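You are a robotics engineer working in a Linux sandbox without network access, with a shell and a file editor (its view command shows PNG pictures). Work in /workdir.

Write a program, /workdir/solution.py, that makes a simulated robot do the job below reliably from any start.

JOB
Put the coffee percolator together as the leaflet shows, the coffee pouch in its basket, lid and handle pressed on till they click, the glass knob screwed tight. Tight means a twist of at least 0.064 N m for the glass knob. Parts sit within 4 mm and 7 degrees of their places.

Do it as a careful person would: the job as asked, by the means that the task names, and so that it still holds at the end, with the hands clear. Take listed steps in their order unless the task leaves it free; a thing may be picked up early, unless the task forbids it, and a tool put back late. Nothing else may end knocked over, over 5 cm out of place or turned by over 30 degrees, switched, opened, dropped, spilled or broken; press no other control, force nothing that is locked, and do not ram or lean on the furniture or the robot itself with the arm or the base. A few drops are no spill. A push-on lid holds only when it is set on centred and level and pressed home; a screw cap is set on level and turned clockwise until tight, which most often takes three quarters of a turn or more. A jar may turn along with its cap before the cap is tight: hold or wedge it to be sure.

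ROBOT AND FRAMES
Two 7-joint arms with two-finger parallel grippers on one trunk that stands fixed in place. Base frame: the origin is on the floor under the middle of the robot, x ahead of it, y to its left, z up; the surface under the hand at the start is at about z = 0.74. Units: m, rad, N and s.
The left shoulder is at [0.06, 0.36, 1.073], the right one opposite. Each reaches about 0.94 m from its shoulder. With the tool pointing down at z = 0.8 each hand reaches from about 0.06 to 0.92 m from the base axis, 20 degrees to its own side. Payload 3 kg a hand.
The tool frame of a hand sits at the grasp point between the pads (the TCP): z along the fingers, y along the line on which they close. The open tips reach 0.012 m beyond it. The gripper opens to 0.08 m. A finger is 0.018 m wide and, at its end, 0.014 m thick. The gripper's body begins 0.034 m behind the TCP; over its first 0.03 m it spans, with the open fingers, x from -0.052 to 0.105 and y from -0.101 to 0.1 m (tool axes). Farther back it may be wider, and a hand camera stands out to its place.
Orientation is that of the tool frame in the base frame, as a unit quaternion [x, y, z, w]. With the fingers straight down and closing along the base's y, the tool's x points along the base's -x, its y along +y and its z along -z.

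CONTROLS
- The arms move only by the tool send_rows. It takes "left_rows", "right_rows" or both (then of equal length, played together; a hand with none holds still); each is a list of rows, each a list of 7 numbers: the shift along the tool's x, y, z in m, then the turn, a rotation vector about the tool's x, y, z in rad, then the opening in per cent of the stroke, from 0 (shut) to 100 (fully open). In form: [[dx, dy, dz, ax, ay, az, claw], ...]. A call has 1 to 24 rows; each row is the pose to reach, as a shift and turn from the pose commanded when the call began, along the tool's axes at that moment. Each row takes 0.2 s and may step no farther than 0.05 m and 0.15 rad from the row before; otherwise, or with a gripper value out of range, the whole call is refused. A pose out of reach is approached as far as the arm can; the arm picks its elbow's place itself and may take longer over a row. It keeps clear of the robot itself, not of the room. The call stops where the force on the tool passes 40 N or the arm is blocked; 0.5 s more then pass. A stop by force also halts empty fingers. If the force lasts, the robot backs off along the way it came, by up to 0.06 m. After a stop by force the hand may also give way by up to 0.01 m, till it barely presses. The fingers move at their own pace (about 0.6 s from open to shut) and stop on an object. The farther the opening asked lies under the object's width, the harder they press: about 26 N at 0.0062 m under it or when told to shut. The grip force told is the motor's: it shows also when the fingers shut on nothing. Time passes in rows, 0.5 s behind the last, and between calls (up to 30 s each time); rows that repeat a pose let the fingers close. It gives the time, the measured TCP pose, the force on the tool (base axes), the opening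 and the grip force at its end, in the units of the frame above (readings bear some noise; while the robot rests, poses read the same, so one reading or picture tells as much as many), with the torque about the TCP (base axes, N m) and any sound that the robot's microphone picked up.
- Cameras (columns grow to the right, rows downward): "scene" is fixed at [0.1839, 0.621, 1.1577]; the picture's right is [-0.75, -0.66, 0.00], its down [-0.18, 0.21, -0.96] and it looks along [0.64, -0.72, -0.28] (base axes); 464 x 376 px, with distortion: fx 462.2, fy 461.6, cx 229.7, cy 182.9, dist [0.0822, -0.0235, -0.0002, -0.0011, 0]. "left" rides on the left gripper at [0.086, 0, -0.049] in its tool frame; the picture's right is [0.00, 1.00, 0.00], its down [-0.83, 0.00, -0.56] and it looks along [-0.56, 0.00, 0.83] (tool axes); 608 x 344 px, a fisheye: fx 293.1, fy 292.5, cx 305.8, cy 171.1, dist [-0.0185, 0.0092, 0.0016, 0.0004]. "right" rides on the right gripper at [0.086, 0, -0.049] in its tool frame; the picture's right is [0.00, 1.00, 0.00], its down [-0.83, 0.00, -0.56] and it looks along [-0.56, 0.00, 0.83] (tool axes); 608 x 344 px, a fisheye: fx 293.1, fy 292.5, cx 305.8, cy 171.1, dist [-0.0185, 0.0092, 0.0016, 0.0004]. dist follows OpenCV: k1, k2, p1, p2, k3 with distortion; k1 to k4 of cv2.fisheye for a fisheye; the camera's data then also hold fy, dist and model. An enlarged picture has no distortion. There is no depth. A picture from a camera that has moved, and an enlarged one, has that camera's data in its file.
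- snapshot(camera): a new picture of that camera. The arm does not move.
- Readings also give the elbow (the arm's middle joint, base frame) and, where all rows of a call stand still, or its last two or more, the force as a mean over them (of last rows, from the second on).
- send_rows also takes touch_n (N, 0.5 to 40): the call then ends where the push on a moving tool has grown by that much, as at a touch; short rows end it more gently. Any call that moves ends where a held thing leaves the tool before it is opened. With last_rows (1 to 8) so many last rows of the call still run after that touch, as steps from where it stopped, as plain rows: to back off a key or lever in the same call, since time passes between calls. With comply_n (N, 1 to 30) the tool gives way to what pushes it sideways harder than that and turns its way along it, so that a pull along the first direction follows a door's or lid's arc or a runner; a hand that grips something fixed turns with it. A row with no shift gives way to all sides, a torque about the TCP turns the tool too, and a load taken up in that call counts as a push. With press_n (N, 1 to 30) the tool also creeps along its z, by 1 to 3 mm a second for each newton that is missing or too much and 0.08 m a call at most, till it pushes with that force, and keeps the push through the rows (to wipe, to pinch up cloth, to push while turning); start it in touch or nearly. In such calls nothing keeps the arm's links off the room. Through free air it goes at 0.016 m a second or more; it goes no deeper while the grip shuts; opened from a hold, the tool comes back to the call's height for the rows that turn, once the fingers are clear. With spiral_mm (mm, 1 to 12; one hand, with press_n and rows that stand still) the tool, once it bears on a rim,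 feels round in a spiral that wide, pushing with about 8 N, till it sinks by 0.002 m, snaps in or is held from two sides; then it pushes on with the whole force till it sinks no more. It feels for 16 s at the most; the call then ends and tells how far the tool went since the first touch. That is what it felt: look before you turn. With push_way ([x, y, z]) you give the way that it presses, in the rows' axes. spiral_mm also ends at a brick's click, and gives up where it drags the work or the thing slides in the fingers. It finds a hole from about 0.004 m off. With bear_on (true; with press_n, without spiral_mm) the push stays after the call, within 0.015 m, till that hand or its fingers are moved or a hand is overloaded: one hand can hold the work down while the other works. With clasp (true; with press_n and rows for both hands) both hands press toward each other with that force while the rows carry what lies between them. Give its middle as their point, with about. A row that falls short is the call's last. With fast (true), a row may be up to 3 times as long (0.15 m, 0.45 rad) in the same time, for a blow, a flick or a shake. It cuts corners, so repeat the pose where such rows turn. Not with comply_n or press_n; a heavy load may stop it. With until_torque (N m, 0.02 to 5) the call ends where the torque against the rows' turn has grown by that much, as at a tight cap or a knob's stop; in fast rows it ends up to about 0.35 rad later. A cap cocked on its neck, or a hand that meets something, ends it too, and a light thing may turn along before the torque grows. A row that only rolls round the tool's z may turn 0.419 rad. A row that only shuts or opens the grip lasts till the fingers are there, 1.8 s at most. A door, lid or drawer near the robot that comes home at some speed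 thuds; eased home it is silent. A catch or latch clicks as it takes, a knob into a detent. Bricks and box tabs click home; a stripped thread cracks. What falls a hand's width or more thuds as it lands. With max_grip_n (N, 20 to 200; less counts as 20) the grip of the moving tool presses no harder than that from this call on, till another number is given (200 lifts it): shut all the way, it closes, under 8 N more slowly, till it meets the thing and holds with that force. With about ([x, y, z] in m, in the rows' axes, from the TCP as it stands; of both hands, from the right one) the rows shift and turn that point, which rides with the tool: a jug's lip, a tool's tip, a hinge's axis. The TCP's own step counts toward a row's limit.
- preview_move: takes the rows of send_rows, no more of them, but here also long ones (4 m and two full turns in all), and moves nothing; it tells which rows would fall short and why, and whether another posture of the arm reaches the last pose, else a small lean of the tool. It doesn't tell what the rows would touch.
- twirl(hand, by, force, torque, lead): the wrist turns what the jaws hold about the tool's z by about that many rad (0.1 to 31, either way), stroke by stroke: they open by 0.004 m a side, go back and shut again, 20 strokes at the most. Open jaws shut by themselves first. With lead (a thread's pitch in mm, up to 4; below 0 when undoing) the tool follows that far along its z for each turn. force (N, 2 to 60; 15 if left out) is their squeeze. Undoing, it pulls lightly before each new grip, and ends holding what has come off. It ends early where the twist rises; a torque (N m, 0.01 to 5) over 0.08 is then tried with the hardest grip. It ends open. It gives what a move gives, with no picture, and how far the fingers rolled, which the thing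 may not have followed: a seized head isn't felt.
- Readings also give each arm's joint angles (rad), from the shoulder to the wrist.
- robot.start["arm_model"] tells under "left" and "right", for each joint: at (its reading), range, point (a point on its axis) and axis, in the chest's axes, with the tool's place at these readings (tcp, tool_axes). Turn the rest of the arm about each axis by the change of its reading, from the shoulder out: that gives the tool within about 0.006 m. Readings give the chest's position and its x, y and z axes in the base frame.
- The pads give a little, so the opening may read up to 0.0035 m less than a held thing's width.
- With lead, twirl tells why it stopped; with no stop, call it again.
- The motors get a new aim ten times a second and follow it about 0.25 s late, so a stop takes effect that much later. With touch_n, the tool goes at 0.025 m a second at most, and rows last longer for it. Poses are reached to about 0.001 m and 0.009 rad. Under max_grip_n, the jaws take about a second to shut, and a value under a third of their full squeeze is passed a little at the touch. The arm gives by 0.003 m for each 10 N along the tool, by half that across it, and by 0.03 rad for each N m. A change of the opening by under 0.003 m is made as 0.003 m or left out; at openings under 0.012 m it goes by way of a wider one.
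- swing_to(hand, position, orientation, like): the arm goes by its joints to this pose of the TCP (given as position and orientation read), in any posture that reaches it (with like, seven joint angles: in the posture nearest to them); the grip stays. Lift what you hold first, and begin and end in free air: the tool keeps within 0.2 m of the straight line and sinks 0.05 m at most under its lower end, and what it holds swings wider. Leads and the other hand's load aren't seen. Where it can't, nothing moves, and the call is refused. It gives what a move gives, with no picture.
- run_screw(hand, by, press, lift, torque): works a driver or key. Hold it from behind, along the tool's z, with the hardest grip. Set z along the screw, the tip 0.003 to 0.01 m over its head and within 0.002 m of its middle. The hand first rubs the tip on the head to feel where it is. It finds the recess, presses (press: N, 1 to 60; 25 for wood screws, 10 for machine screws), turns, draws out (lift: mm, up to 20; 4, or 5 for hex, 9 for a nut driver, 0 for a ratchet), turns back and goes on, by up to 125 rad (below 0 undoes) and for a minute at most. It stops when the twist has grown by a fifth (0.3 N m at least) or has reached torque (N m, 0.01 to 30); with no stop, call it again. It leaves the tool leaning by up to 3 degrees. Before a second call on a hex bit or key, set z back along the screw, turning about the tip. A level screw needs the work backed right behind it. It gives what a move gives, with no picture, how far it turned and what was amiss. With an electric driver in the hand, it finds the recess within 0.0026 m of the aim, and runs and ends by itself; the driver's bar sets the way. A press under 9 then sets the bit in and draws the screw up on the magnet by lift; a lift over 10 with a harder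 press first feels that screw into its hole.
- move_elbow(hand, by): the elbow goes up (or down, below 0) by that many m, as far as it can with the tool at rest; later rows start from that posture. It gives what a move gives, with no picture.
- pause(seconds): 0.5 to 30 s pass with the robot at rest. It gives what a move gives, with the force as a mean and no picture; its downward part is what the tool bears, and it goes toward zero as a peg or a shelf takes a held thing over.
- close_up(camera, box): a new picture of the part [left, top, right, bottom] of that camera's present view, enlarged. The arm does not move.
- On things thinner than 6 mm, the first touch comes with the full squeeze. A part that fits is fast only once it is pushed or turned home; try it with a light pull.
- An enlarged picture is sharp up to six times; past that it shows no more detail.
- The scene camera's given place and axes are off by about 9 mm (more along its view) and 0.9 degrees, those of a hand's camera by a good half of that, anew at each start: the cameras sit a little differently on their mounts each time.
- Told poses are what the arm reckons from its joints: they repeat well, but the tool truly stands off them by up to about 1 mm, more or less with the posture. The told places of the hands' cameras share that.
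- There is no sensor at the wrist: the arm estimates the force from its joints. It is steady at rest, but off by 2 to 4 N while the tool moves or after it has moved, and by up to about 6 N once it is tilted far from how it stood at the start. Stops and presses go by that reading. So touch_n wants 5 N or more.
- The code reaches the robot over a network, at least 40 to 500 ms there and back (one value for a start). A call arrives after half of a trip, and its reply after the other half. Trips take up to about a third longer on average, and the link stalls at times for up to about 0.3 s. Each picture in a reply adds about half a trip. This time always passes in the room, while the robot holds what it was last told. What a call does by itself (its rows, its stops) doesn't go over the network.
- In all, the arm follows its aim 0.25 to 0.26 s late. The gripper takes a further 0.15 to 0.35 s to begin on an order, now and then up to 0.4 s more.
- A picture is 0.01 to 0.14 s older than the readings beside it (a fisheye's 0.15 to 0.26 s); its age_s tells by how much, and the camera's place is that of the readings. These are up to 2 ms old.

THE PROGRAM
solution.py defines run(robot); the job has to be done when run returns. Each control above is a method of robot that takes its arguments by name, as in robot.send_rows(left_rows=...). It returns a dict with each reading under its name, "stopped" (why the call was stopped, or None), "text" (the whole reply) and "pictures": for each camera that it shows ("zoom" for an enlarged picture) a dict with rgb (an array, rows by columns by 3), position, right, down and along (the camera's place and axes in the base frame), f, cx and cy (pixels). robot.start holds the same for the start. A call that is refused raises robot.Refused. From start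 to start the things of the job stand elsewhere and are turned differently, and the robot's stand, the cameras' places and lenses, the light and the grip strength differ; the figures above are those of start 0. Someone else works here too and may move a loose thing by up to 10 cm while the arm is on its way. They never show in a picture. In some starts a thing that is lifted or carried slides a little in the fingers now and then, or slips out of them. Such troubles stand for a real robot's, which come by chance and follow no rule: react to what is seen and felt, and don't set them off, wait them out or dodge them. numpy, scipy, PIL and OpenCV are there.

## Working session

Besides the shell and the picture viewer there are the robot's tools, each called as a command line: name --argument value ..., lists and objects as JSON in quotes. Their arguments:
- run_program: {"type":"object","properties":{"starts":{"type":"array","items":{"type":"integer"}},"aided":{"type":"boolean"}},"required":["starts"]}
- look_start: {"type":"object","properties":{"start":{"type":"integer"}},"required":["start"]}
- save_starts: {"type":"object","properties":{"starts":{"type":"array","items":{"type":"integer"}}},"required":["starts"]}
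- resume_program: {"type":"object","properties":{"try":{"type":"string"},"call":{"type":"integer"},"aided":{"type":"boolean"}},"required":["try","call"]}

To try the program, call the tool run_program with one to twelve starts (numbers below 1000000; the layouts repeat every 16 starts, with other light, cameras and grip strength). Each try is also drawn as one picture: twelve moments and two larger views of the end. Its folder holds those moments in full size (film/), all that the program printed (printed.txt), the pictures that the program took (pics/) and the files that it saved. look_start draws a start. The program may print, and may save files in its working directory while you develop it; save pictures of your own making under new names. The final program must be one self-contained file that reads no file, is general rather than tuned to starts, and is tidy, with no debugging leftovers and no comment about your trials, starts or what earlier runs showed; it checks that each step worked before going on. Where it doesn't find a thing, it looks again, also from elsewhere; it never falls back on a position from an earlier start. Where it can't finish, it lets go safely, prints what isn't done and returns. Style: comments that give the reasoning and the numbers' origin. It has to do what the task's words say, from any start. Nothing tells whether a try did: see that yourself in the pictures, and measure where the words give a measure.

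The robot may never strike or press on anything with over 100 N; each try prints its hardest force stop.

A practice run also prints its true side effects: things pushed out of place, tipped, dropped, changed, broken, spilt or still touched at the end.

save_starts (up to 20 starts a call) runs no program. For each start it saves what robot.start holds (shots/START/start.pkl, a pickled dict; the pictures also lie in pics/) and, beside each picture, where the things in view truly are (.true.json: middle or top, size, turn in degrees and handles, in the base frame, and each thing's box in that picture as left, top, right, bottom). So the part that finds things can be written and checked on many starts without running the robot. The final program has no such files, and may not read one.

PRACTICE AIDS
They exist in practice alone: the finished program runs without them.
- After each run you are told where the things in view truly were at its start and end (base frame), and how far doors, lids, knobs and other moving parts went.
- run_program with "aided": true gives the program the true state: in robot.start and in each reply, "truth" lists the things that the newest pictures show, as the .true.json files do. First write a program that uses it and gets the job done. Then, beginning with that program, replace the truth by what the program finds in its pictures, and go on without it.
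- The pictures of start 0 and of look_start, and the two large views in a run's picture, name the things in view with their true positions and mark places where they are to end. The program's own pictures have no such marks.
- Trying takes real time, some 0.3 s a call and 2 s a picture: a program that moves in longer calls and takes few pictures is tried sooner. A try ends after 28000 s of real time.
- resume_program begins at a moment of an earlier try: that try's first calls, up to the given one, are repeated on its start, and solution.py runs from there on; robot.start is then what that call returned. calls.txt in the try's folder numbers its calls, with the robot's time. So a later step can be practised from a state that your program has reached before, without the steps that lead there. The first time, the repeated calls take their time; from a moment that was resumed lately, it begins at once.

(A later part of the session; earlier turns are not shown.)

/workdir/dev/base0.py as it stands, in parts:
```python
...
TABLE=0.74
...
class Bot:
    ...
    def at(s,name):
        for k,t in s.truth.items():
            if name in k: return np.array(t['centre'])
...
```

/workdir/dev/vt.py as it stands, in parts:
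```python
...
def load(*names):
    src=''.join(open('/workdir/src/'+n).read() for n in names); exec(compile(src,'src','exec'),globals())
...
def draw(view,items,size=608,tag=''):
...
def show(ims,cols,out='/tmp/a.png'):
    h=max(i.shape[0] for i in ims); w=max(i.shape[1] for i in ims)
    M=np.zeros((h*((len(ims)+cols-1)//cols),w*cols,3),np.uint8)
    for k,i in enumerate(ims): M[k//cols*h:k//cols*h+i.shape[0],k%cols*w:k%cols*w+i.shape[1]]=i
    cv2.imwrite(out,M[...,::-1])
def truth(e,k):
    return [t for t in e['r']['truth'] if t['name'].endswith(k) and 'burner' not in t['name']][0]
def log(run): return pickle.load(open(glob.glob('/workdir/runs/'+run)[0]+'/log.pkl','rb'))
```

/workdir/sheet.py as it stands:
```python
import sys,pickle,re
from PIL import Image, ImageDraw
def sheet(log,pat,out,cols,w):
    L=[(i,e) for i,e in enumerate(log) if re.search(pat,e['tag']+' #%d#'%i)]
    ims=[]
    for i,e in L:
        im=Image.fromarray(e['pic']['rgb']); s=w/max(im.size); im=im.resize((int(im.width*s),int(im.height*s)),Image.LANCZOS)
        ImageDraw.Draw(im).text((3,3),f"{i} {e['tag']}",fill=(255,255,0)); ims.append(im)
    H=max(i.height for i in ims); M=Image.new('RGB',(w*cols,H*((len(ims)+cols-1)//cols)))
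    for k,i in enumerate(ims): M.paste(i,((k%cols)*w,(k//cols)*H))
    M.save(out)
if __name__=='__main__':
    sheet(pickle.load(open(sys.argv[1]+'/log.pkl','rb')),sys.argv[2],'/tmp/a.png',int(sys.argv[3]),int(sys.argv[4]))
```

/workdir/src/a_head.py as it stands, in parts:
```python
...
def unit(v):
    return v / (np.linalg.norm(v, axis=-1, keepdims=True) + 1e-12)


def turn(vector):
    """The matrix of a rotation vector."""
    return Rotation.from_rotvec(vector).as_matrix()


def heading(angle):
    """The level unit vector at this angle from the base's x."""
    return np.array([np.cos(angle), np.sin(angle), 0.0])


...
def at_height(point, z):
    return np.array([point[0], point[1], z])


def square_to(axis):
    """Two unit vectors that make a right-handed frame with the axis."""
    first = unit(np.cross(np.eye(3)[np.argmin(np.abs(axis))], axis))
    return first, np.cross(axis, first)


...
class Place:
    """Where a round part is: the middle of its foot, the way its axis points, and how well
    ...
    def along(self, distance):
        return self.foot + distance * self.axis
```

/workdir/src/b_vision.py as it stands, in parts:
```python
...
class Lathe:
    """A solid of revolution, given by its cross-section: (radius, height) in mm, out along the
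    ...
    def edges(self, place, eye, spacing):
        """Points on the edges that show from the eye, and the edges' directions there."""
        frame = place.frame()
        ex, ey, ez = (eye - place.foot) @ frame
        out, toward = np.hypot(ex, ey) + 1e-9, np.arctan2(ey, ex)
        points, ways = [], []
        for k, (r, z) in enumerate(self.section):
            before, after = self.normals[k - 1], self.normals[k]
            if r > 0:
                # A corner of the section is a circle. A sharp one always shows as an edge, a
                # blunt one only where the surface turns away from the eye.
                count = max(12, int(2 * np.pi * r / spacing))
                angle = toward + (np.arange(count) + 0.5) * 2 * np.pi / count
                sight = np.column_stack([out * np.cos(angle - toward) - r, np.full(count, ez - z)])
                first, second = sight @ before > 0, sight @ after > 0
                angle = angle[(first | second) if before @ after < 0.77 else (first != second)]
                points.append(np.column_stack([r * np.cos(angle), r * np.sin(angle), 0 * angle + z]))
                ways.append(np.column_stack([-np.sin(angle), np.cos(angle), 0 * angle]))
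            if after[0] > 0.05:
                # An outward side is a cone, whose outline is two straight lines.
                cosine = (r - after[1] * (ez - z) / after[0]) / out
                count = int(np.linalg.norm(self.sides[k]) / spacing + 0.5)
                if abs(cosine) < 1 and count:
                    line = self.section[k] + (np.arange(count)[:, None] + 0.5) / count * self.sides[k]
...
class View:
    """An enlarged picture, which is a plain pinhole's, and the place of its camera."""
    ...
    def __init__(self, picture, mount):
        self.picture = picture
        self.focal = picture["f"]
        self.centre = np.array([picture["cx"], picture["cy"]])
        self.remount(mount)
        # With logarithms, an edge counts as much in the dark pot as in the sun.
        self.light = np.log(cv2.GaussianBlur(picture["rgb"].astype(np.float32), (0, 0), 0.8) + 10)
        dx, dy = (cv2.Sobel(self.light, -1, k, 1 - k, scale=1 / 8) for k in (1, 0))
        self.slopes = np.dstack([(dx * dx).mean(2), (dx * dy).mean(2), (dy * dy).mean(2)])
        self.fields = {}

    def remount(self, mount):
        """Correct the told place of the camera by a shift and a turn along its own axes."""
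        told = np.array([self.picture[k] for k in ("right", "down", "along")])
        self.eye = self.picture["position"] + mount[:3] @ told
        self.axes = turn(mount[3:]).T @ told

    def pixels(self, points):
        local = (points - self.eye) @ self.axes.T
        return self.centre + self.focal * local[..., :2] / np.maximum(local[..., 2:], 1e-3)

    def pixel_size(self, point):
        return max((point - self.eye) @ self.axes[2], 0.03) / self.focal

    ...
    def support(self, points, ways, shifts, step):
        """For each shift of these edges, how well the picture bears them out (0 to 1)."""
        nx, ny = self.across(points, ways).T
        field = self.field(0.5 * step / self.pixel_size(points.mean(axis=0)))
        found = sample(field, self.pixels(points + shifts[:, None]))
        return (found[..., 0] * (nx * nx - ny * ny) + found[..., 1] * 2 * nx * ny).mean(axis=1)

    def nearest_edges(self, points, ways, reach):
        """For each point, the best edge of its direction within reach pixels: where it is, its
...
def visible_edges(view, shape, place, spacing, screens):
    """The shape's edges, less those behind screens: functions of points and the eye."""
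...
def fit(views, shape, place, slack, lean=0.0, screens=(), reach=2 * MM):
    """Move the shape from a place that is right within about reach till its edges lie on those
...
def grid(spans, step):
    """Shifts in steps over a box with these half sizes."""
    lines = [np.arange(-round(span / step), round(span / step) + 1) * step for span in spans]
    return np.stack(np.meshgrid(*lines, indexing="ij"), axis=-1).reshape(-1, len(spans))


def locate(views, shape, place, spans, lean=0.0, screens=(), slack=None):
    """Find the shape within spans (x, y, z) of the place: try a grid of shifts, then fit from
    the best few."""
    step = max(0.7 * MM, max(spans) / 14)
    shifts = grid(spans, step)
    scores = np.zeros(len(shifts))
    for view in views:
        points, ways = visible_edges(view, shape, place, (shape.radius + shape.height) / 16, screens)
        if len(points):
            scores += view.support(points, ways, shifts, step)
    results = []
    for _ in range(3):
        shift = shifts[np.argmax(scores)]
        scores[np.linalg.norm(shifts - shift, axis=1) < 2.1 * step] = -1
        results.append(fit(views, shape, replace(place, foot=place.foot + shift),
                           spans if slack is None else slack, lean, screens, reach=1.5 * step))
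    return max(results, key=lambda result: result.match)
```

View /tmp/a.png

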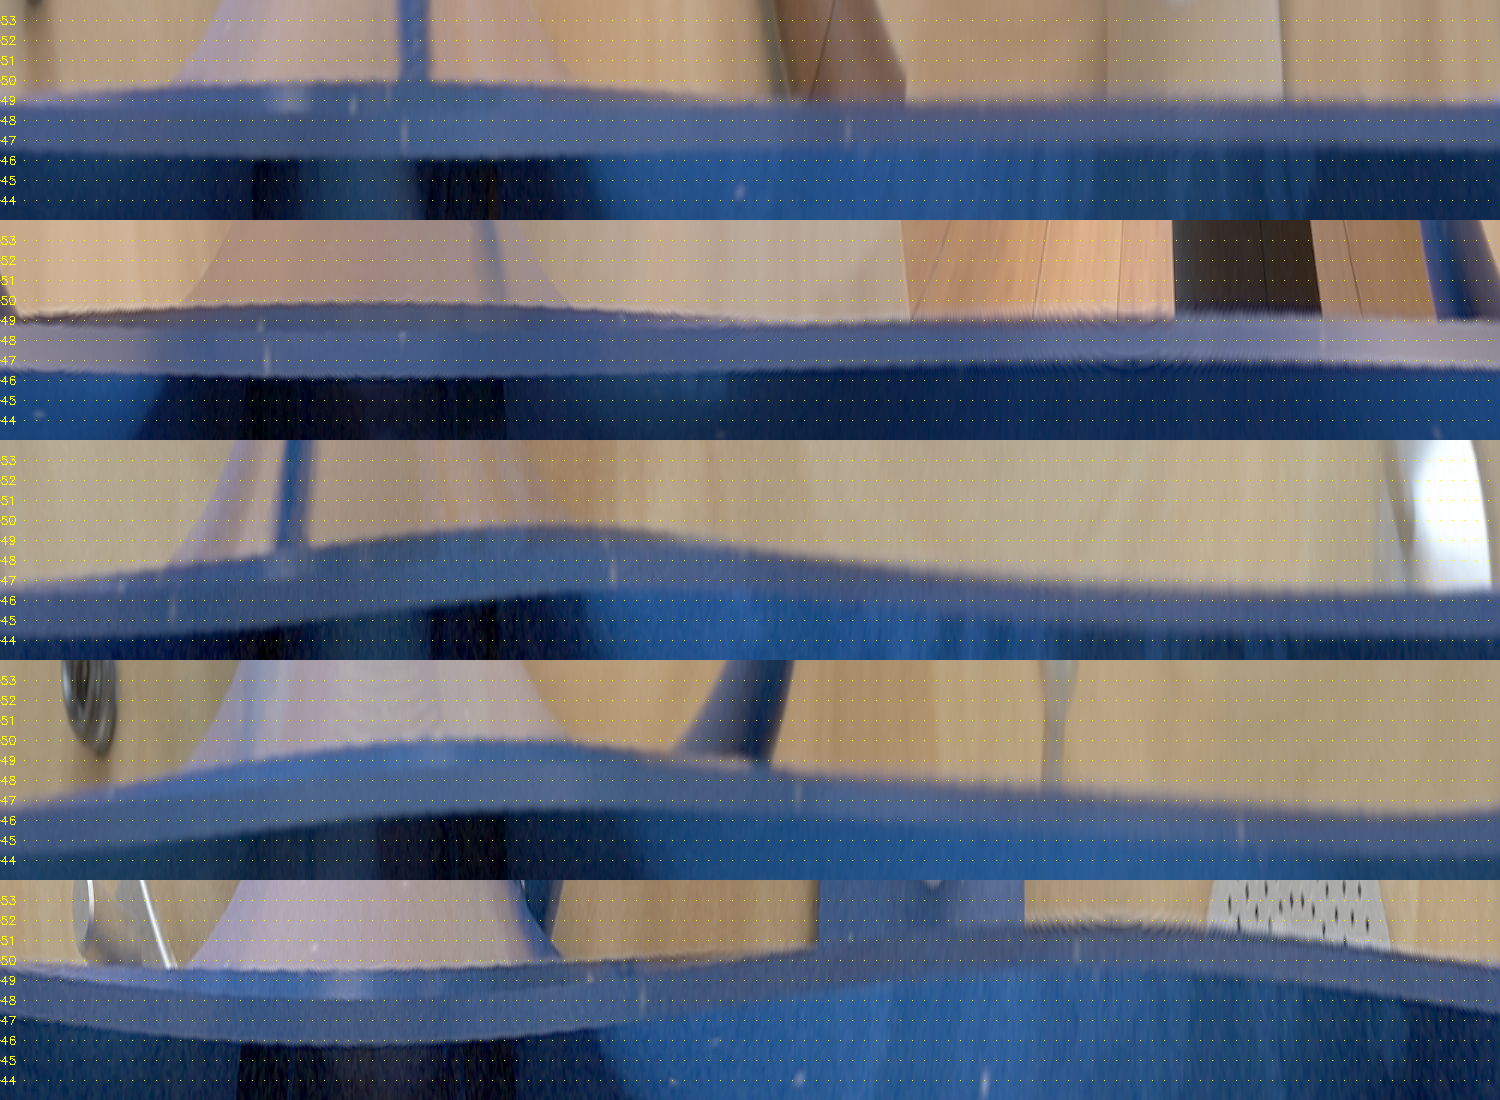

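```bash
cd /workdir && python3 - <<'E'
p='src/b_vision.py'; s=open(p).read()
s=s.replace('''            if r > 0:
                # A corner of the section is a circle. A sharp one always shows as an edge, a
                # blunt one only where the surface turns away from the eye.
''','''            if r > 0 and before[0] * after[1] > before[1] * after[0]:
                # A corner that stands out of the section is a circle. A sharp one always shows
                # as an edge, a blunt one only where the surface turns away from the eye.
''').replace("before @ after < 0.77","before @ after < 0.6")
i=s.index('def locate(')
s=s[:i]+'''def locate(views, shape, place, spans, lean=0.0, screens=()):
    """Find the shape within spans (x, y, z) of the place: try a grid of shifts, a finer one
    round each of the best few, and fit from there. Several are followed up because the two
    edges of a thin wall are easily taken for each other."""
    spacing = (shape.radius + shape.height) / 20
    edges = [(view, *visible_edges(view, shape, place, spacing, screens)) for view in views]

    def scores(shifts, step):
        return sum((view.support(points, ways, shifts, step) for view, points, ways in edges if len(points)),
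                   np.zeros(len(shifts)))

    step = max(1.2 * MM, max(spans) / 10)
    coarse = grid(spans, step)
    fine = grid(np.minimum(spans, step), step / 3)
    remaining, results = scores(coarse, step), []
    while len(results) < 4 and remaining.max() > -1:
        shift = coarse[np.argmax(remaining)]
        remaining[np.linalg.norm(coarse - shift, axis=1) < 1.9 * step] = -1
        shift = shift + fine[np.argmax(scores(shift + fine, step / 3))]
        results.append(fit(views, shape, replace(place, foot=place.foot + shift), spans, lean, screens,
                           reach=step / 2 + lean * (shape.radius + shape.height / 2)))
    return max(results, key=lambda result: result.match)

'''
open(p,'w').write(s)
E
cat > dev/dims.py <<'E'
exec(open('/workdir/dev/vt.py').read())
def refine(shape,items,prior=1.0,fixed=(),its=(1.2,1,.8,.6,.5,.4,.4),verbose=True):
    """items: [views, place, slack, lean, screens]"""
    sec0=shape.section.copy(); V=len(sec0); first=[it[1] for it in items]
    for reach in its:
        N=2*V+5*len(items); A=[];b=[]
        w=np.full((V,2),1/(prior*MM)); w[sec0[:,0]==0,0]=1e7
        for k,c in fixed: w[k,c]=1e7
        A.append(np.c_[np.diag(w.ravel()),np.zeros((2*V,N-2*V))]); b.append(((sec0-shape.section)*w).ravel())
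        cnt=np.zeros(V); hits=[]
        for j,(views,pl,slack,lean,scr) in enumerate(items):
            sw=np.array(square_to(first[j].axis)); sl=np.array([*slack,lean,lean])+1e-9
            R=np.zeros((5,N)); R[:,2*V+5*j:2*V+5*j+5]=np.diag(1/sl); A.append(R); b.append(np.r_[first[j].foot-pl.foot,sw@np.cross(pl.axis,first[j].axis)]/sl)
            for v in views:
                size=v.pixel_size(pl.along(shape.height/2)); P,W=visible_edges(v,shape,pl,5*size,scr)
                if len(P)<5: continue
                span=max(1.8,reach*MM/size); f,n,s=v.nearest_edges(P,W,span); miss=((f-v.pixels(P))*n).sum(1); wt=np.sqrt(s/(1+(miss/(.5*span))**2))/2
                hits.append(((s>.25)&(abs(miss)<max(1.2,.35*MM/size))).mean())
                d=lambda D:((v.pixels(P+1e-5*D)-v.pixels(P))*n).sum(1)/1e-5
                z=(P-pl.foot)@pl.axis; rad=P-pl.foot-z[:,None]*pl.axis; rz=np.c_[np.linalg.norm(rad,axis=1),z]
                t=np.clip(((rz[:,None]-shape.section)*shape.sides).sum(2)/(shape.sides**2).sum(1),0,1)
                k=np.linalg.norm(shape.section+t[...,None]*shape.sides-rz[:,None],axis=2).argmin(1); i=np.arange(len(P)); t=t[i,k]
                J=np.zeros((len(P),N)); jr,jz=d(unit(rad)),d(pl.axis)
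                for kk,tt in((k,1-t),((k+1)%V,t)): J[i,2*kk]+=tt*jr; J[i,2*kk+1]+=tt*jz; np.add.at(cnt,kk,tt*(s>.25))
                for c in range(3): J[:,2*V+5*j+c]=d(np.eye(3)[c])
                for c in range(2): J[:,2*V+5*j+3+c]=d(np.cross(sw[c],P-pl.foot))
                A.append(J*wt[:,None]); b.append(miss*wt)
        A=np.vstack(A); sc=1/np.linalg.norm(A,axis=0); x=sc*np.linalg.lstsq(A*sc,np.concatenate(b),rcond=None)[0]
        shape=Lathe(*np.maximum((shape.section+x[:2*V].reshape(V,2))/MM,0))
        for j,it in enumerate(items):
            c=x[2*V+5*j:2*V+5*j+5]; it[1]=Place(it[1].foot+c[:3],turn(c[3:]@np.array(square_to(first[j].axis)))@it[1].axis)
    if verbose:
        print('  ',', '.join('(%.2f, %.2f)'%tuple(p/MM)+('' if c>30 else '?') for p,c in zip(shape.section,cnt))); print('   match',np.round(hits,2))
    return shape
def rimonly(points,eye): return points[:,2]<.872
def calib(views,pot,shape,fs=0):
    mount=np.zeros(6); spans=(.012,.012,.008)
    for it in range(3):
        C=[];M=[]
        for v in views:
            v.remount(mount)
            r=locate([v],shape,Place(pot,UP),spans,screens=[lambda p,e:p[:,2]<.868]); M.append(r.match)
            C.append(v.axes@(r.along(.138)-v.eye))
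        def res(x):
            o=[]
            for v,c in zip(views,C):
                v.remount(x[:6]); o.append((v.eye+(1+x[8]*fs)*c@v.axes-[x[6],x[7],.878])/.0003)
            return np.r_[np.concatenate(o),x[:3]/.005,x[3:6]/.009,x[8]/.01]
        s=least_squares(res,np.r_[mount,pot[:2],0],x_scale=1e-3); mount=s.x[:6]; pot=at_height(s.x[6:8],TABLE); spans=(.003,.003,.003)
    for v in views: v.remount(mount)
    return mount,pot,s,M
E
cat > /tmp/t2.py <<'E'
exec(open('/workdir/dev/dims.py').read())
shape=Lathe((0, 0), (55, 0), (56, 3), (49.6, 137),(48.6,138), (46.3, 138), (53, 4), (0, 4))
out={};sets=[]
for st in (0,2,6,15):
    L=log('015_start%d'%st)
    for h in('left','right'):
        E=[e for e in L if e['tag']=='cal' and e['cam']==h]
        if not E: continue
        t=truth(E[0],'pot'); pot=at_height(t['centre'],TABLE)+.002*heading(np.radians(t['yaw']))
        sets.append((st,h,pot,[View(e['pic'],np.zeros(6)) for e in E]))
for rep in range(3):
    items=[]
    for st,h,pot,V in sets:
        m,p,s,M=calib(V,pot,shape,rep==1)
        if rep: print(st,h,np.round(m*1e3,2),np.round((p-pot)*1e3,2),np.round(s.x[8:]*1e3,2),'rms',np.round(.3*np.sqrt((s.fun[:-7]**2).mean()),3),np.round(M,2))
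        out[st,h]=m
        items+=[[[v],fit([v],shape,Place(p,UP),(.001,.001,.001),screens=[rimonly],reach=.001),(.0005,.0005,.0003),0.001,[rimonly]] for v in V]
    if rep!=1: shape=refine(shape,items,fixed=[(5,1),(4,1)],its=(.6,.5,.4,.4))
print(np.round(.3*s.fun[:-7].reshape(-1,3),2))
pickle.dump(out,open('/workdir/dev/mounts.pkl','wb'))
E
python3 /tmp/t2.py
```

```text
   (0.00, 0.00)?, (55.00, 0.00)?, (55.27, 2.97)?, (49.65, 136.14), (48.71, 138.00), (46.37, 138.00), (53.00, 4.00)?, (0.00, 4.00)?
   match [0.91 0.94 0.96 0.95 0.97 0.94 0.91 0.89 0.88 0.89 0.94 0.89 0.82 0.91 0.89 0.9  0.9  0.94 0.9  0.9  0.89 0.85 0.91 0.43 0.9  0.9  0.92 0.87 0.92 0.89 0.95 0.94 0.96
 0.94 0.92 0.96 0.93 0.94 0.96 0.97 0.94 0.93]
0 left [-0.52 -0.11  0.82  1.29  5.22  9.28] [-0.21  0.64  0.  ] [-2.63] rms 0.236 [0.92 0.94 0.96 0.96 0.98 0.95 0.92]
0 right [ 3.84 -2.24 -3.    3.8  -2.05 -6.07] [-0.23  0.71  0.  ] [-4.7] rms 0.127 [0.9  0.88 0.9  0.94 0.89 0.83 0.91]
2 right [ -6.26  -2.18  -3.29 -13.97  -3.81   8.95] [-1.06  0.2   0.  ] [-10.97] rms 0.328 [0.88 0.91 0.91 0.94 0.91 0.91 0.89]
6 left [ 5.73 -1.31 -6.2  -2.03  4.98  7.71] [0.17 1.71 0.  ] [-11.79] rms 0.614 [0.86 0.92 0.92 0.92 0.9  0.91 0.9 ]
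6 right [ -0.99  -1.33  -6.37 -11.41 -10.8    8.89] [1.07 0.03 0.  ] [-9.16] rms 0.346 [0.91 0.9  0.94 0.93 0.96 0.94 0.91]
15 right [0.63 4.17 1.4  4.14 3.65 0.19] [-0.04  0.11  0.  ] [8.01] rms 0.331 [0.97 0.93 0.94 0.94 0.97 0.95 0.93]
0 left [-0.53 -0.06  0.3   1.29  5.22  9.28] [-0.23  0.65  0.  ] [0.] rms 0.254 [0.92 0.94 0.96 0.95 0.97 0.94 0.92]
0 right [ 3.86 -2.14 -3.94  3.85 -1.99 -6.04] [-0.25  0.72  0.  ] [0.] rms 0.209 [0.9  0.88 0.9  0.94 0.89 0.83 0.9 ]
2 right [ -6.3   -1.99  -5.5  -13.93  -3.77   9.02] [-1.11  0.2   0.  ] [0.] rms 0.507 [0.89 0.91 0.9  0.94 0.9  0.91 0.89]
6 left [ 5.78 -1.05 -8.63 -1.76  4.9   7.71] [0.08 1.75 0.  ] [0.] rms 0.751 [0.85 0.92 0.91 0.92 0.9  0.9  0.88]
6 right [ -0.97  -1.16  -8.24 -11.34 -10.81   8.94] [1.01 0.04 0.  ] [0.] rms 0.47 [0.92 0.89 0.94 0.94 0.96 0.94 0.92]
15 right [0.61 3.98 2.94 4.08 3.59 0.14] [0.01 0.06 0.  ] [0.] rms 0.436 [0.97 0.93 0.94 0.96 0.97 0.95 0.93]
   (0.00, 0.00)?, (55.00, 0.00)?, (54.42, 2.94)?, (49.66, 136.01), (48.72, 138.00), (46.37, 138.00), (53.00, 4.00)?, (0.00, 4.00)?
   match [0.91 0.94 0.96 0.96 0.97 0.94 0.92 0.9  0.89 0.9  0.94 0.91 0.83 0.91 0.87 0.91 0.91 0.94 0.91 0.91 0.88 0.86 0.92 0.44 0.41 0.9  0.9  0.88 0.91 0.9  0.95 0.94 0.95
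 0.94 0.92 0.97 0.93 0.95 0.95 0.97 0.95 0.94]
[[ 0.05  1.19  0.18]
 [-0.19 -0.93  0.48]
 [ 0.22  0.13 -0.32]
 [ 0.16 -0.66 -0.55]
 [ 0.02 -0.29  0.11]
 [-0.38  0.44 -0.02]
 [ 0.12  0.12  0.12]]
```

```bash
cd /workdir && python3 - <<'E'
p='src/b_vision.py'; s=open(p).read()
s=s.replace('''        self.focal = picture["f"]
''','')
s=s.replace('''        """Correct the told place of the camera by a shift and a turn along its own axes."""''','''        """Correct the camera's told data: a shift and a turn along its own axes, and a share
        of its focal length."""''')
s=s.replace('''        self.axes = turn(mount[3:]).T @ told
''','''        self.axes = turn(mount[3:6]).T @ told
        self.focal = self.picture["f"] * (1 + mount[6])
''')
open(p,'w').write(s)
E
cat > /tmp/t4.py <<'E'
exec(open('/workdir/dev/dims.py').read())
shape=Lathe((0, 0), (55, 0), (56, 3), (49.65, 136.1),(48.7,138), (46.37, 138), (53, 4), (0, 4))
def calib2(views,pot,shape,fs=.01,extra=0):
    mount=np.zeros(7); spans=(.012,.012,.008)
    for it in range(3):
        obs=[];M=[]
        for v in views:
            v.remount(mount)
            r=locate([v],shape,Place(pot,UP),spans,lean=.01*(it==0),screens=[lambda p,e:p[:,2]<.868]); M.append(r.match)
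            P,W=visible_edges(v,shape,r,5*v.pixel_size(r.along(.138)),[lambda p,e:p[:,2]<.868]); f,n,s=v.nearest_edges(P,W,1.8); g=s>.3
            obs.append((((P-r.foot)@turn(np.cross(UP,r.axis)))[g],f[g],n[g]))
        def res(x):
            o=[]
            for k,(v,(P,f,n)) in enumerate(zip(views,obs)):
                v.remount(x[:7]); o.append(((v.pixels(P*(1+x[9],1+x[9],1)+[x[7],x[8],TABLE]+x[10+3*k:13+3*k])-f)*n).sum(1)/1.5)
            return np.r_[np.concatenate(o),x[:3]/.005,x[3:6]/.009,x[6]/fs,x[9]/(extra+1e-9),x[10:]/.0003]
        s=least_squares(res,np.r_[mount,pot[:2],0,np.zeros(3*len(views))],x_scale=1e-3); mount=s.x[:7]; pot=at_height(s.x[7:9],TABLE); spans=(.003,.003,.003)
    for v in views: v.remount(mount)
    return mount,pot,s,M
if __name__=='__main__':
  out={}
  for st in (0,2,6,15):
    L=log('015_start%d'%st)
    for h in('left','right'):
      for tag in('cal','potwide'):
        E=[e for e in L if e['tag']==tag and e['cam']==h]
        if not E: continue
        t=truth(E[0],'pot'); pot=at_height(t['centre'],TABLE)+.002*heading(np.radians(t['yaw']))
        V=[View(e['pic'],np.zeros(7)) for e in E]
        m,p,s,M=calib2(V,pot,shape,extra=0.003*(tag=='cal'))
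        print(st,h,tag,np.round(m*1e3,1),np.round((p-pot)[:2]*1e3,2),'rad',np.round(s.x[9]*1e3,2),'px',np.round(1.5*np.sqrt((s.fun[:-8-3*len(V)]**2).mean()),2),'off',np.round(np.linalg.norm(s.x[10:].reshape(-1,3),axis=1)*1e3,2))
        if tag=='cal': out[st,h]=m
  pickle.dump(out,open('/workdir/dev/mounts.pkl','wb'))
E
python3 /tmp/t4.py
```

```text
0 left cal [-0.3 -0.7  1.2 -1.5  4.1  8.3 -3.1] [-0.2   0.62] rad -0.73 px 0.42 off [0.77 0.62 0.27 0.32 0.32 0.21 0.29]
0 left potwide [ 0.1 -1.8  0.1 -6.8  3.   8.9  1. ] [-0.15  0.69] rad -0.0 px 0.58 off [0.35 0.19 0.5  0.42 0.16]
0 right cal [ 3.9 -2.5 -2.8  2.6 -2.1 -6.2 -2.5] [-0.21  0.72] rad -2.83 px 0.48 off [0.06 0.3  0.39 0.12 0.34 0.29 0.11]
0 right potwide [ 4.1 -4.1 -3.4 -5.3 -2.3 -6.1 -3.3] [-0.29  0.78] rad -0.0 px 0.65 off [0.15 0.28 0.34 0.25 0.17]
2 right cal [ -6.3  -2.3  -3.1 -14.7  -3.8   8.4  -4.6] [-1.06  0.2 ] rad -7.08 px 0.49 off [0.75 0.22 0.51 0.4  0.33 0.81 0.55]
2 right potwide [ -6.2  -3.5  -5.4 -21.9  -3.4   7.8  -1. ] [-1.15  0.42] rad -0.0 px 0.71 off [0.29 0.41 0.37 0.49 0.21]
6 left cal [  6.   -0.2  -5.    3.2   3.8   6.4 -11.8] [0.11 1.77] rad -6.41 px 0.55 off [0.99 0.57 1.11 1.07 0.72 1.59 0.8 ]
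6 left potwide [ 6.8 -1.6 -7.5 -5.9  0.   7.  -7.5] [-0.21  1.1 ] rad 0.0 px 0.73 off [0.94 1.23 0.4  0.55 0.26]
6 right cal [ -1.5  -1.8  -5.8 -13.8  -8.8  10.8  -7.2] [1.07 0.04] rad -4.54 px 0.46 off [0.25 0.56 0.33 0.82 0.89 0.46 0.38]
6 right potwide [ -1.6  -2.9  -6.6 -18.6  -8.   11.9  -6.3] [0.92 0.15] rad 0.0 px 0.59 off [0.82 1.02 0.27 0.54 0.22]
15 right cal [ 0.2  4.2  2.6  4.6  5.4  1.8 -5.4] [-0.03  0.09] rad 6.84 px 0.42 off [0.8  0.68 0.42 0.74 0.36 0.48 0.08]
15 right potwide [-0.   2.7  3.1 -1.9  9.6 -4.1 -1.3] [-0.08 -0.41] rad 0.0 px 0.59 off [0.16 0.33 0.59 0.42 0.36]
```

```bash
cd /workdir && cat > /tmp/t5.py <<'E'
exec(open('/tmp/t4.py').read().split("if __name__")[0])
sets=[]
for st in (0,2,6,15):
    L=log('015_start%d'%st)
    for h in('left','right'):
        E=[e for e in L if e['tag']=='cal' and e['cam']==h]
        if not E: continue
        t=truth(E[0],'pot'); pot=at_height(t['centre'],TABLE)+.002*heading(np.radians(t['yaw']))
        sets.append((st,h,pot,[View(e['pic'],np.zeros(7)) for e in E]))
for rep in range(4):
    items=[];out={}
    for st,h,pot,V in sets:
        m,p,s,M=calib2(V,pot,shape,fs=1e-6 if rep<3 else .01,extra=.01); out[st,h]=m
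        if rep>1: print(st,h,np.round(m*1e3,1),np.round((p-pot)[:2]*1e3,2),'rad',np.round(s.x[9]*1e3,2),'px',np.round(1.5*np.sqrt((s.fun[:-8-3*len(V)]**2).mean()),2),'off',np.round(np.linalg.norm(s.x[10:].reshape(-1,3),axis=1)*1e3,2))
        items+=[[[v],fit([v],shape,Place(p+s.x[10+3*k:13+3*k],UP),(.002,.002,.002),screens=[rimonly],reach=.001),(.002,.002,.002),0.004,[rimonly]] for k,v in enumerate(V)]
    if rep<2: shape=refine(shape,items,fixed=[(5,1),(4,1),(4,0),(2,0),(2,1)],its=(.6,.5,.4,.4))
    if rep==2: pickle.dump(out,open('/workdir/dev/mounts.pkl','wb')); print(np.round(s.x[10:].reshape(-1,3)*1e3,2))
E
python3 /tmp/t5.py
```

```text
   (0.00, 0.00)?, (55.00, 0.00)?, (56.00, 3.00)?, (49.65, 135.93), (48.70, 138.00), (46.35, 138.00), (53.00, 4.00)?, (0.00, 4.00)?
   match [0.92 0.94 0.96 0.95 0.97 0.94 0.92 0.9  0.88 0.9  0.94 0.91 0.84 0.91 0.88 0.9  0.91 0.94 0.91 0.91 0.89 0.91 0.92 0.93 0.94 0.9  0.94 0.66 0.91 0.9  0.94 0.93 0.94
 0.95 0.91 0.96 0.92 0.95 0.96 0.97 0.95 0.95]
   (0.00, 0.00)?, (55.00, 0.00)?, (56.00, 3.00)?, (49.64, 135.92), (48.70, 138.00), (46.35, 138.00), (53.00, 4.00)?, (0.00, 4.00)?
   match [0.91 0.94 0.96 0.95 0.97 0.94 0.93 0.9  0.88 0.9  0.93 0.91 0.84 0.91 0.88 0.9  0.91 0.94 0.91 0.91 0.9  0.91 0.92 0.93 0.94 0.9  0.94 0.66 0.91 0.89 0.94 0.93 0.94
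 0.95 0.91 0.97 0.92 0.95 0.96 0.96 0.96 0.95]
0 left [-0.3 -0.8  0.7 -2.   4.1  8.3 -0. ] [-0.2   0.61] rad -1.22 px 0.43 off [0.8  0.59 0.3  0.34 0.35 0.26 0.29]
0 right [ 3.9 -2.7 -2.9  1.8 -2.1 -6.2 -0. ] [-0.2   0.73] rad -3.94 px 0.48 off [0.14 0.21 0.42 0.13 0.37 0.31 0.19]
2 right [ -6.3  -2.4  -3.3 -15.1  -3.7   8.4  -0. ] [-1.04  0.21] rad -10.25 px 0.5 off [0.51 0.41 0.51 0.4  0.29 0.78 0.63]
6 left [ 6.1 -0.3 -6.2  3.   3.5  5.9 -0. ] [0.14 1.74] rad -11.54 px 0.55 off [1.31 0.59 1.17 0.94 0.61 1.75 0.69]
6 right [ -1.5  -1.9  -6.4 -14.1  -8.8  10.9  -0. ] [1.1  0.05] rad -7.95 px 0.46 off [0.5  0.44 0.4  0.94 0.86 0.55 0.41]
15 right [ 0.2  4.2  1.4  4.1  5.3  1.8 -0. ] [-0.04  0.11] rad 8.41 px 0.43 off [0.77 0.55 0.27 0.72 0.67 0.69 0.2 ]
[[ 0.01  0.71 -0.29]
 [-0.18 -0.32  0.41]
 [ 0.2  -0.01  0.17]
 [ 0.27 -0.52 -0.42]
 [ 0.17 -0.25  0.6 ]
 [-0.53  0.35 -0.28]
 [ 0.05  0.04 -0.19]]
0 left [-0.3 -0.8  1.1 -2.1  4.1  8.3 -2.9] [-0.2   0.62] rad -0.33 px 0.43 off [0.79 0.64 0.28 0.32 0.34 0.21 0.29]
0 right [ 3.8 -2.7 -2.6  1.8 -2.1 -6.2 -2.3] [-0.2   0.72] rad -3.21 px 0.48 off [0.08 0.23 0.44 0.12 0.31 0.34 0.16]
2 right [ -6.3  -2.4  -2.8 -15.2  -3.8   8.3  -3.7] [-1.04  0.2 ] rad -9.18 px 0.5 off [0.57 0.33 0.51 0.4  0.35 0.73 0.63]
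6 left [  6.   -0.3  -4.8   2.7   3.7   6.3 -10.5] [0.13 1.77] rad -8.36 px 0.55 off [1.14 0.52 0.97 1.01 0.81 1.52 0.79]
6 right [ -1.4  -1.9  -5.5 -14.4  -8.9  10.8  -6.8] [1.08 0.04] rad -5.7 px 0.47 off [0.33 0.46 0.27 0.87 0.86 0.42 0.42]
15 right [ 0.2  4.1  2.2  3.9  5.4  1.9 -6.4] [-0.04  0.11] rad 10.45 px 0.42 off [0.64 0.51 0.38 0.66 0.51 0.53 0.17]
```

```bash
cd /workdir && cat > /tmp/t6.py <<'E'
exec(open('/tmp/t4.py').read().split("if __name__")[0])
M=pickle.load(open('dev/mounts.pkl','rb'))
for (st,h),m in M.items():
    E=[e for e in log('015_start%d'%st) if e['tag'] in('cal','potwide') and e['cam']==h]
    t=truth(E[0],'pot'); pot=at_height(t['centre'],TABLE)+.002*heading(np.radians(t['yaw'])); o=[]
    for e in E:
        v=View(e['pic'],m); r=locate([v],shape,Place(pot,UP),(.004,.004,.004),screens=[lambda p,e:p[:,2]<.868])
        o.append('%s %.1f %s %s'%(e['tag'][0],e['r']['clock'],np.round((r.foot-pot)*1e3,1),np.round(v.eye*1e3,1)))
    print(st,h,e['pic']['age_s']); 
    if st in(6,15): print('\n'.join(o))
E
python3 /tmp/t6.py
```

```text
0 left 0.232
0 right 0.213
2 right 0.193
6 left 0.252
c 50.8 [ 1.2  1.  -1.6] [ 628.2  141.5 1091.7]
p 50.8 [ 1.2  1.  -3.8] [ 628.6  141.1 1091.6]
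c 52.4 [ 1.   1.8 -3. ] [ 562.    16.9 1092.2]
p 52.4 [ 0.2 -0.1 -3.3] [ 561.7   16.8 1092.3]
c 54.1 [ 0.8  1.1 -0.2] [595.6  77.8 993.1]
c 57.0 [-1.  -0.3 -1.9] [ 715.5  142.6 1032.2]
p 57.0 [-0.5 -0.1 -3. ] [ 715.6  142.9 1031.8]
c 60.1 [-0.9  1.8 -2. ] [759.3  11.4 992.9]
c 61.4 [-1.1  2.5 -4.4] [ 788.3    7.4 1092.3]
p 61.4 [-1.9  1.3 -3.4] [ 788.1    7.1 1092.5]
c 64.5 [ 0.2  1.  -2.3] [ 704.7  113.7 1092.6]
p 64.5 [-0.3  0.3 -2.8] [ 704.9  113.4 1092.6]
6 right 0.193
c 72.5 [ 2.1  0.5 -1.9] [ 558.8   39.2 1091.5]
p 72.5 [ 1.5  1.2 -1.7] [ 558.5   39.4 1091.7]
c 74.2 [ 1.6  1.3 -2. ] [ 632.9  -78.8 1090.4]
p 74.2 [ 2.1 -0.  -2.2] [ 632.9  -79.2 1090.4]
c 75.9 [ 1.7  0.2 -0.7] [596.2 -20.9 992.1]
c 78.8 [ 0.9  0.2 -1.7] [ 720.6  -81.7 1030.2]
p 78.8 [ 0.3  1.3 -1.3] [ 720.6  -81.2 1030.4]
c 82.0 [ 0.   0.6 -0.6] [759.8  51.7 992.4]
c 83.4 [-0.  -0.6 -2.3] [ 790.5   57.5 1090.8]
p 83.4 [ 0.1  0.1 -1.2] [ 790.4   57.4 1091. ]
c 86.4 [ 0.8  0.8 -1.5] [ 708.7  -53.6 1091.6]
p 86.4 [ 0.4  1.  -1.9] [ 708.7  -53.6 1091.6]
15 right 0.233
c 42.9 [-0.7  1.4  1.3] [ 576.1 -293.8 1087.9]
p 42.9 [-1.1 -0.9  1. ] [ 576.1 -293.7 1087.9]
c 44.5 [-0.9 -0.8  2.1] [ 574.9 -434.6 1089.4]
p 44.5 [-0.1 -0.8  1.1] [ 575.3 -434.6 1089.1]
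c 46.0 [-0.5  0.1  1.1] [ 577.6 -362.4  987.9]
c 48.9 [ 0.1 -1.3  0.8] [ 636.6 -474.  1029.7]
p 48.9 [ 0.1 -1.1  0.7] [ 636.5 -474.  1029.8]
c 51.9 [ 0.8 -0.4  1.5] [ 734.7 -390.8  989.3]
c 53.2 [0.2 0.2 1.3] [ 762.6 -402.1 1089.5]
p 53.2 [1.  0.3 0.9] [ 762.6 -401.9 1089.6]
c 56.1 [-0.1 -0.5  1.5] [ 642.9 -443.9 1088.8]
p 56.1 [-0.1 -0.9  1.3] [ 643.  -443.9 1088.8]
```

```bash
cd /workdir && python3 sheet.py runs/005_start10 'side|under|held' 7 270
```

```text
(no output)
```

View /tmp/a.png

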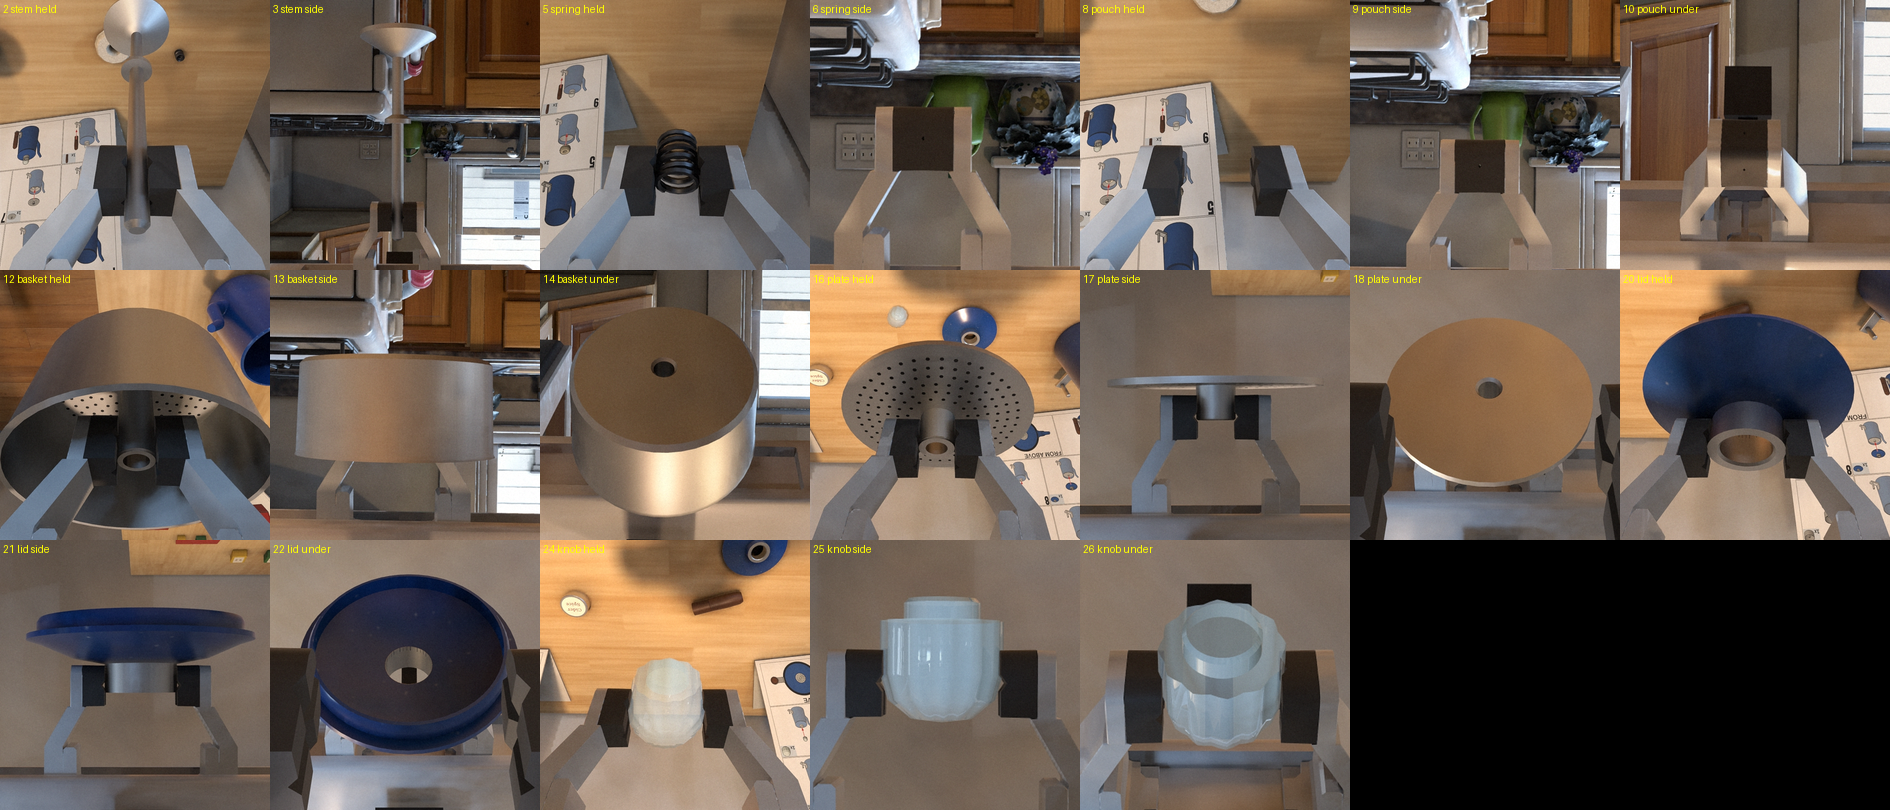

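```bash
cd /workdir && cat > /tmp/t7.py <<'E'
exec(open('/workdir/dev/dims.py').read())
M=pickle.load(open('dev/mounts.pkl','rb'))
SH=dict(
stem=(Lathe((0, 0), (26, 0), (26, 3), (4, 19), (4, 59), (9, 59), (9, 62), (4, 62), (4, 141), (3, 142), (0, 142)),[(1,1),(2,0),(9,1),(10,1)],.132),
spring=(Lathe((5.75, 0), (8, 0), (8, 18), (5.75, 18)),[(1,1),(2,1),(1,0)],.013),
basket=(Lathe((4.75, 0), (39.5,0),(40.7, 1.2), (42.5, 40), (40.5, 40), (39, 2), (7, 2), (7, 33),(6,34), (4.75, 34)),[(1,1),(3,0),(3,1)],.032),
pouch=(Lathe((9, 0), (26, 0),(30,8), (30, 13), (25, 26), (11, 26), (8.5, 20)),[(1,1),(4,1)],0),
plate=(Lathe((4.75, 0), (43.5, 0), (43.5, 2), (8, 2), (8, 15),(7,16), (4.75, 16)),[(1,1),(2,0),(5,1)],.015),
lid=(Lathe((44, 0), (46, 0), (46, 7), (50, 7), (50, 9),(49,10), (16, 19), (16, 32), (10.75, 32), (10.75, 15), (44, 7)),[(1,1),(4,0),(7,1)],.033),
knob=(Lathe((0, 0), (10, 0), (10, 6), (15.7, 6), (15.7, 21), (13, 28), (7, 32), (0, 33)),[(1,1),(7,1),(3,0)],.020),
handle=(Lathe((4.5, 0), (11, 0), (11.5, 30), (13, 65), (13, 78), (9, 91), (0, 91), (0, 30), (4.5, 30)),[(1,1),(5,1),(6,1)],0))
ims=[]
L5=log('005_start10')
for k,(sh,fx,off) in SH.items():
    items=[]
    for st in(0,2,6,15):
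        for e in log('015_start%d'%st):
            if e['tag'].split()[-1]!=k: continue
            t=truth(e,k); v=View(e['pic'],M.get((st,e['cam']),np.zeros(7))); pl=Place(at_height(t['centre'],TABLE),UP)
            if k=='handle': a=-heading(np.radians(t['yaw'])); pl=Place(np.array(t['centre'])-a*.0455,a)
            items.append([[v],locate([v],sh,pl,(.008,.008,.002 if (st,e['cam']) in M else .006),lean=.01),(.003,.003,.001 if (st,e['cam']) in M else .005),.01,[]])
    n=len(items)
    for e in L5:
        if e['tag'] in(k+' side',k+' under') and k not in('spring','pouch'):
            h='left' if e['cam']=='right' else 'right'; R=Rotation.from_quat(e['r'][h+'_orientation']).as_matrix(); v=View(e['pic'],np.zeros(7))
            pl=Place(np.array(e['r'][h+'_position'])+off*R[:,2],-R[:,2])
            items.append([[v],locate([v],sh,pl,(.008,.008,.008),lean=.02),(.004,.004,.004),.02,[]])
    print(k); sh=refine(sh,items,fixed=fx,prior=1.5 if k in('pouch','knob','basket') else .7,its=(1.5,1.2,1,1,.8,.6,.5,.4,.4))
    for it in [items[0]]+(items[n:] or [items[2]]): ims.append(draw(it[0][0],[(sh,it[1])],380,k))
show(ims,5)
E
python3 /tmp/t7.py
```

```text
Traceback (most recent call last):
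  File "/tmp/t7.py", line 25, in <module>
    h='left' if e['cam']=='right' else 'right'; R=Rotation.from_quat(e['r'][h+'_orientation']).as_matrix(); v=View(e['pic'],np.zeros(7))
                                                                     ~~~~~~^^^^^^^^^^^^^^^^^^
KeyError: 'left_orientation'
```

View /tmp/a.png

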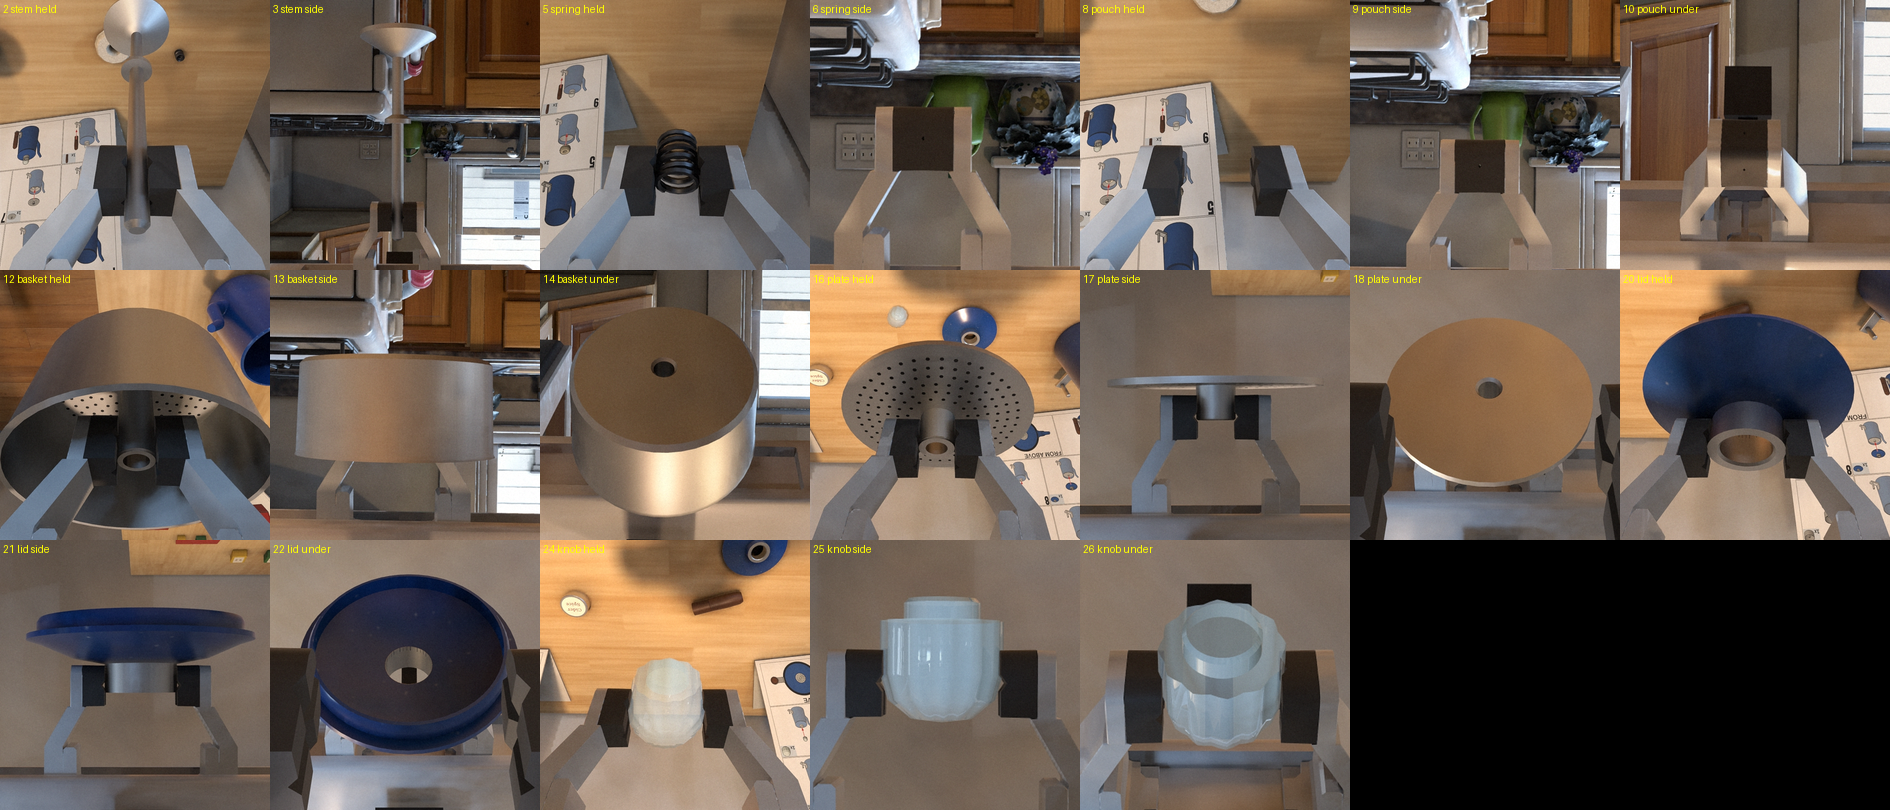

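```bash
cd /workdir && python3 - <<'E'
exec(open('/workdir/dev/vt.py').read())
for e in log('005_start10'):
    k=e['tag'].split()
    if k[-1] in('side','under') and k[0] in('lid','stem'):
        try: t=truth(e,k[0]); print(e['tag'],t['centre'],t['yaw'],t['tilt'],t['foot_top_z'],e['pic']['position'],e['pic']['along'])
        except Exception as x: print(e['tag'],x)
E
grep -n "side\|under" dev/e*.py | head
```

```text
stem side [0.551, 0.05, 0.992] 85.0 0 [0.921, 1.064] [ 0.5495 -0.2287  0.9937] [0.0009 1.     0.0024]
lid side [0.551, -0.05, 1.033] 103.0 0 [1.016, 1.049] [0.55   0.2278 1.0387] [ 0.0021 -1.     -0.0047]
lid under [0.55, -0.043, 1.136] 105.0 29 [1.093, 1.178] [0.5499 0.2279 1.0387] [ 0.0026 -1.     -0.0049]
dev/e1.py:5:    # right hand looks at the left gripper from the side and from behind
dev/e1.py:7:    b.snap('right','grip side'); b.zoom('right',[0.6,0.15,1.06],0.14,'grip side')
dev/e2.py:20:            b.zoom(o,[0.55,sg*0.05,1.05+dz],half,n+' side')
dev/e2.py:23:                b.zoom(o,[0.55,sg*0.05,1.15+dz],half,n+' under')
dev/e7.py:10:        # zoomed looks at the parts on this side
```

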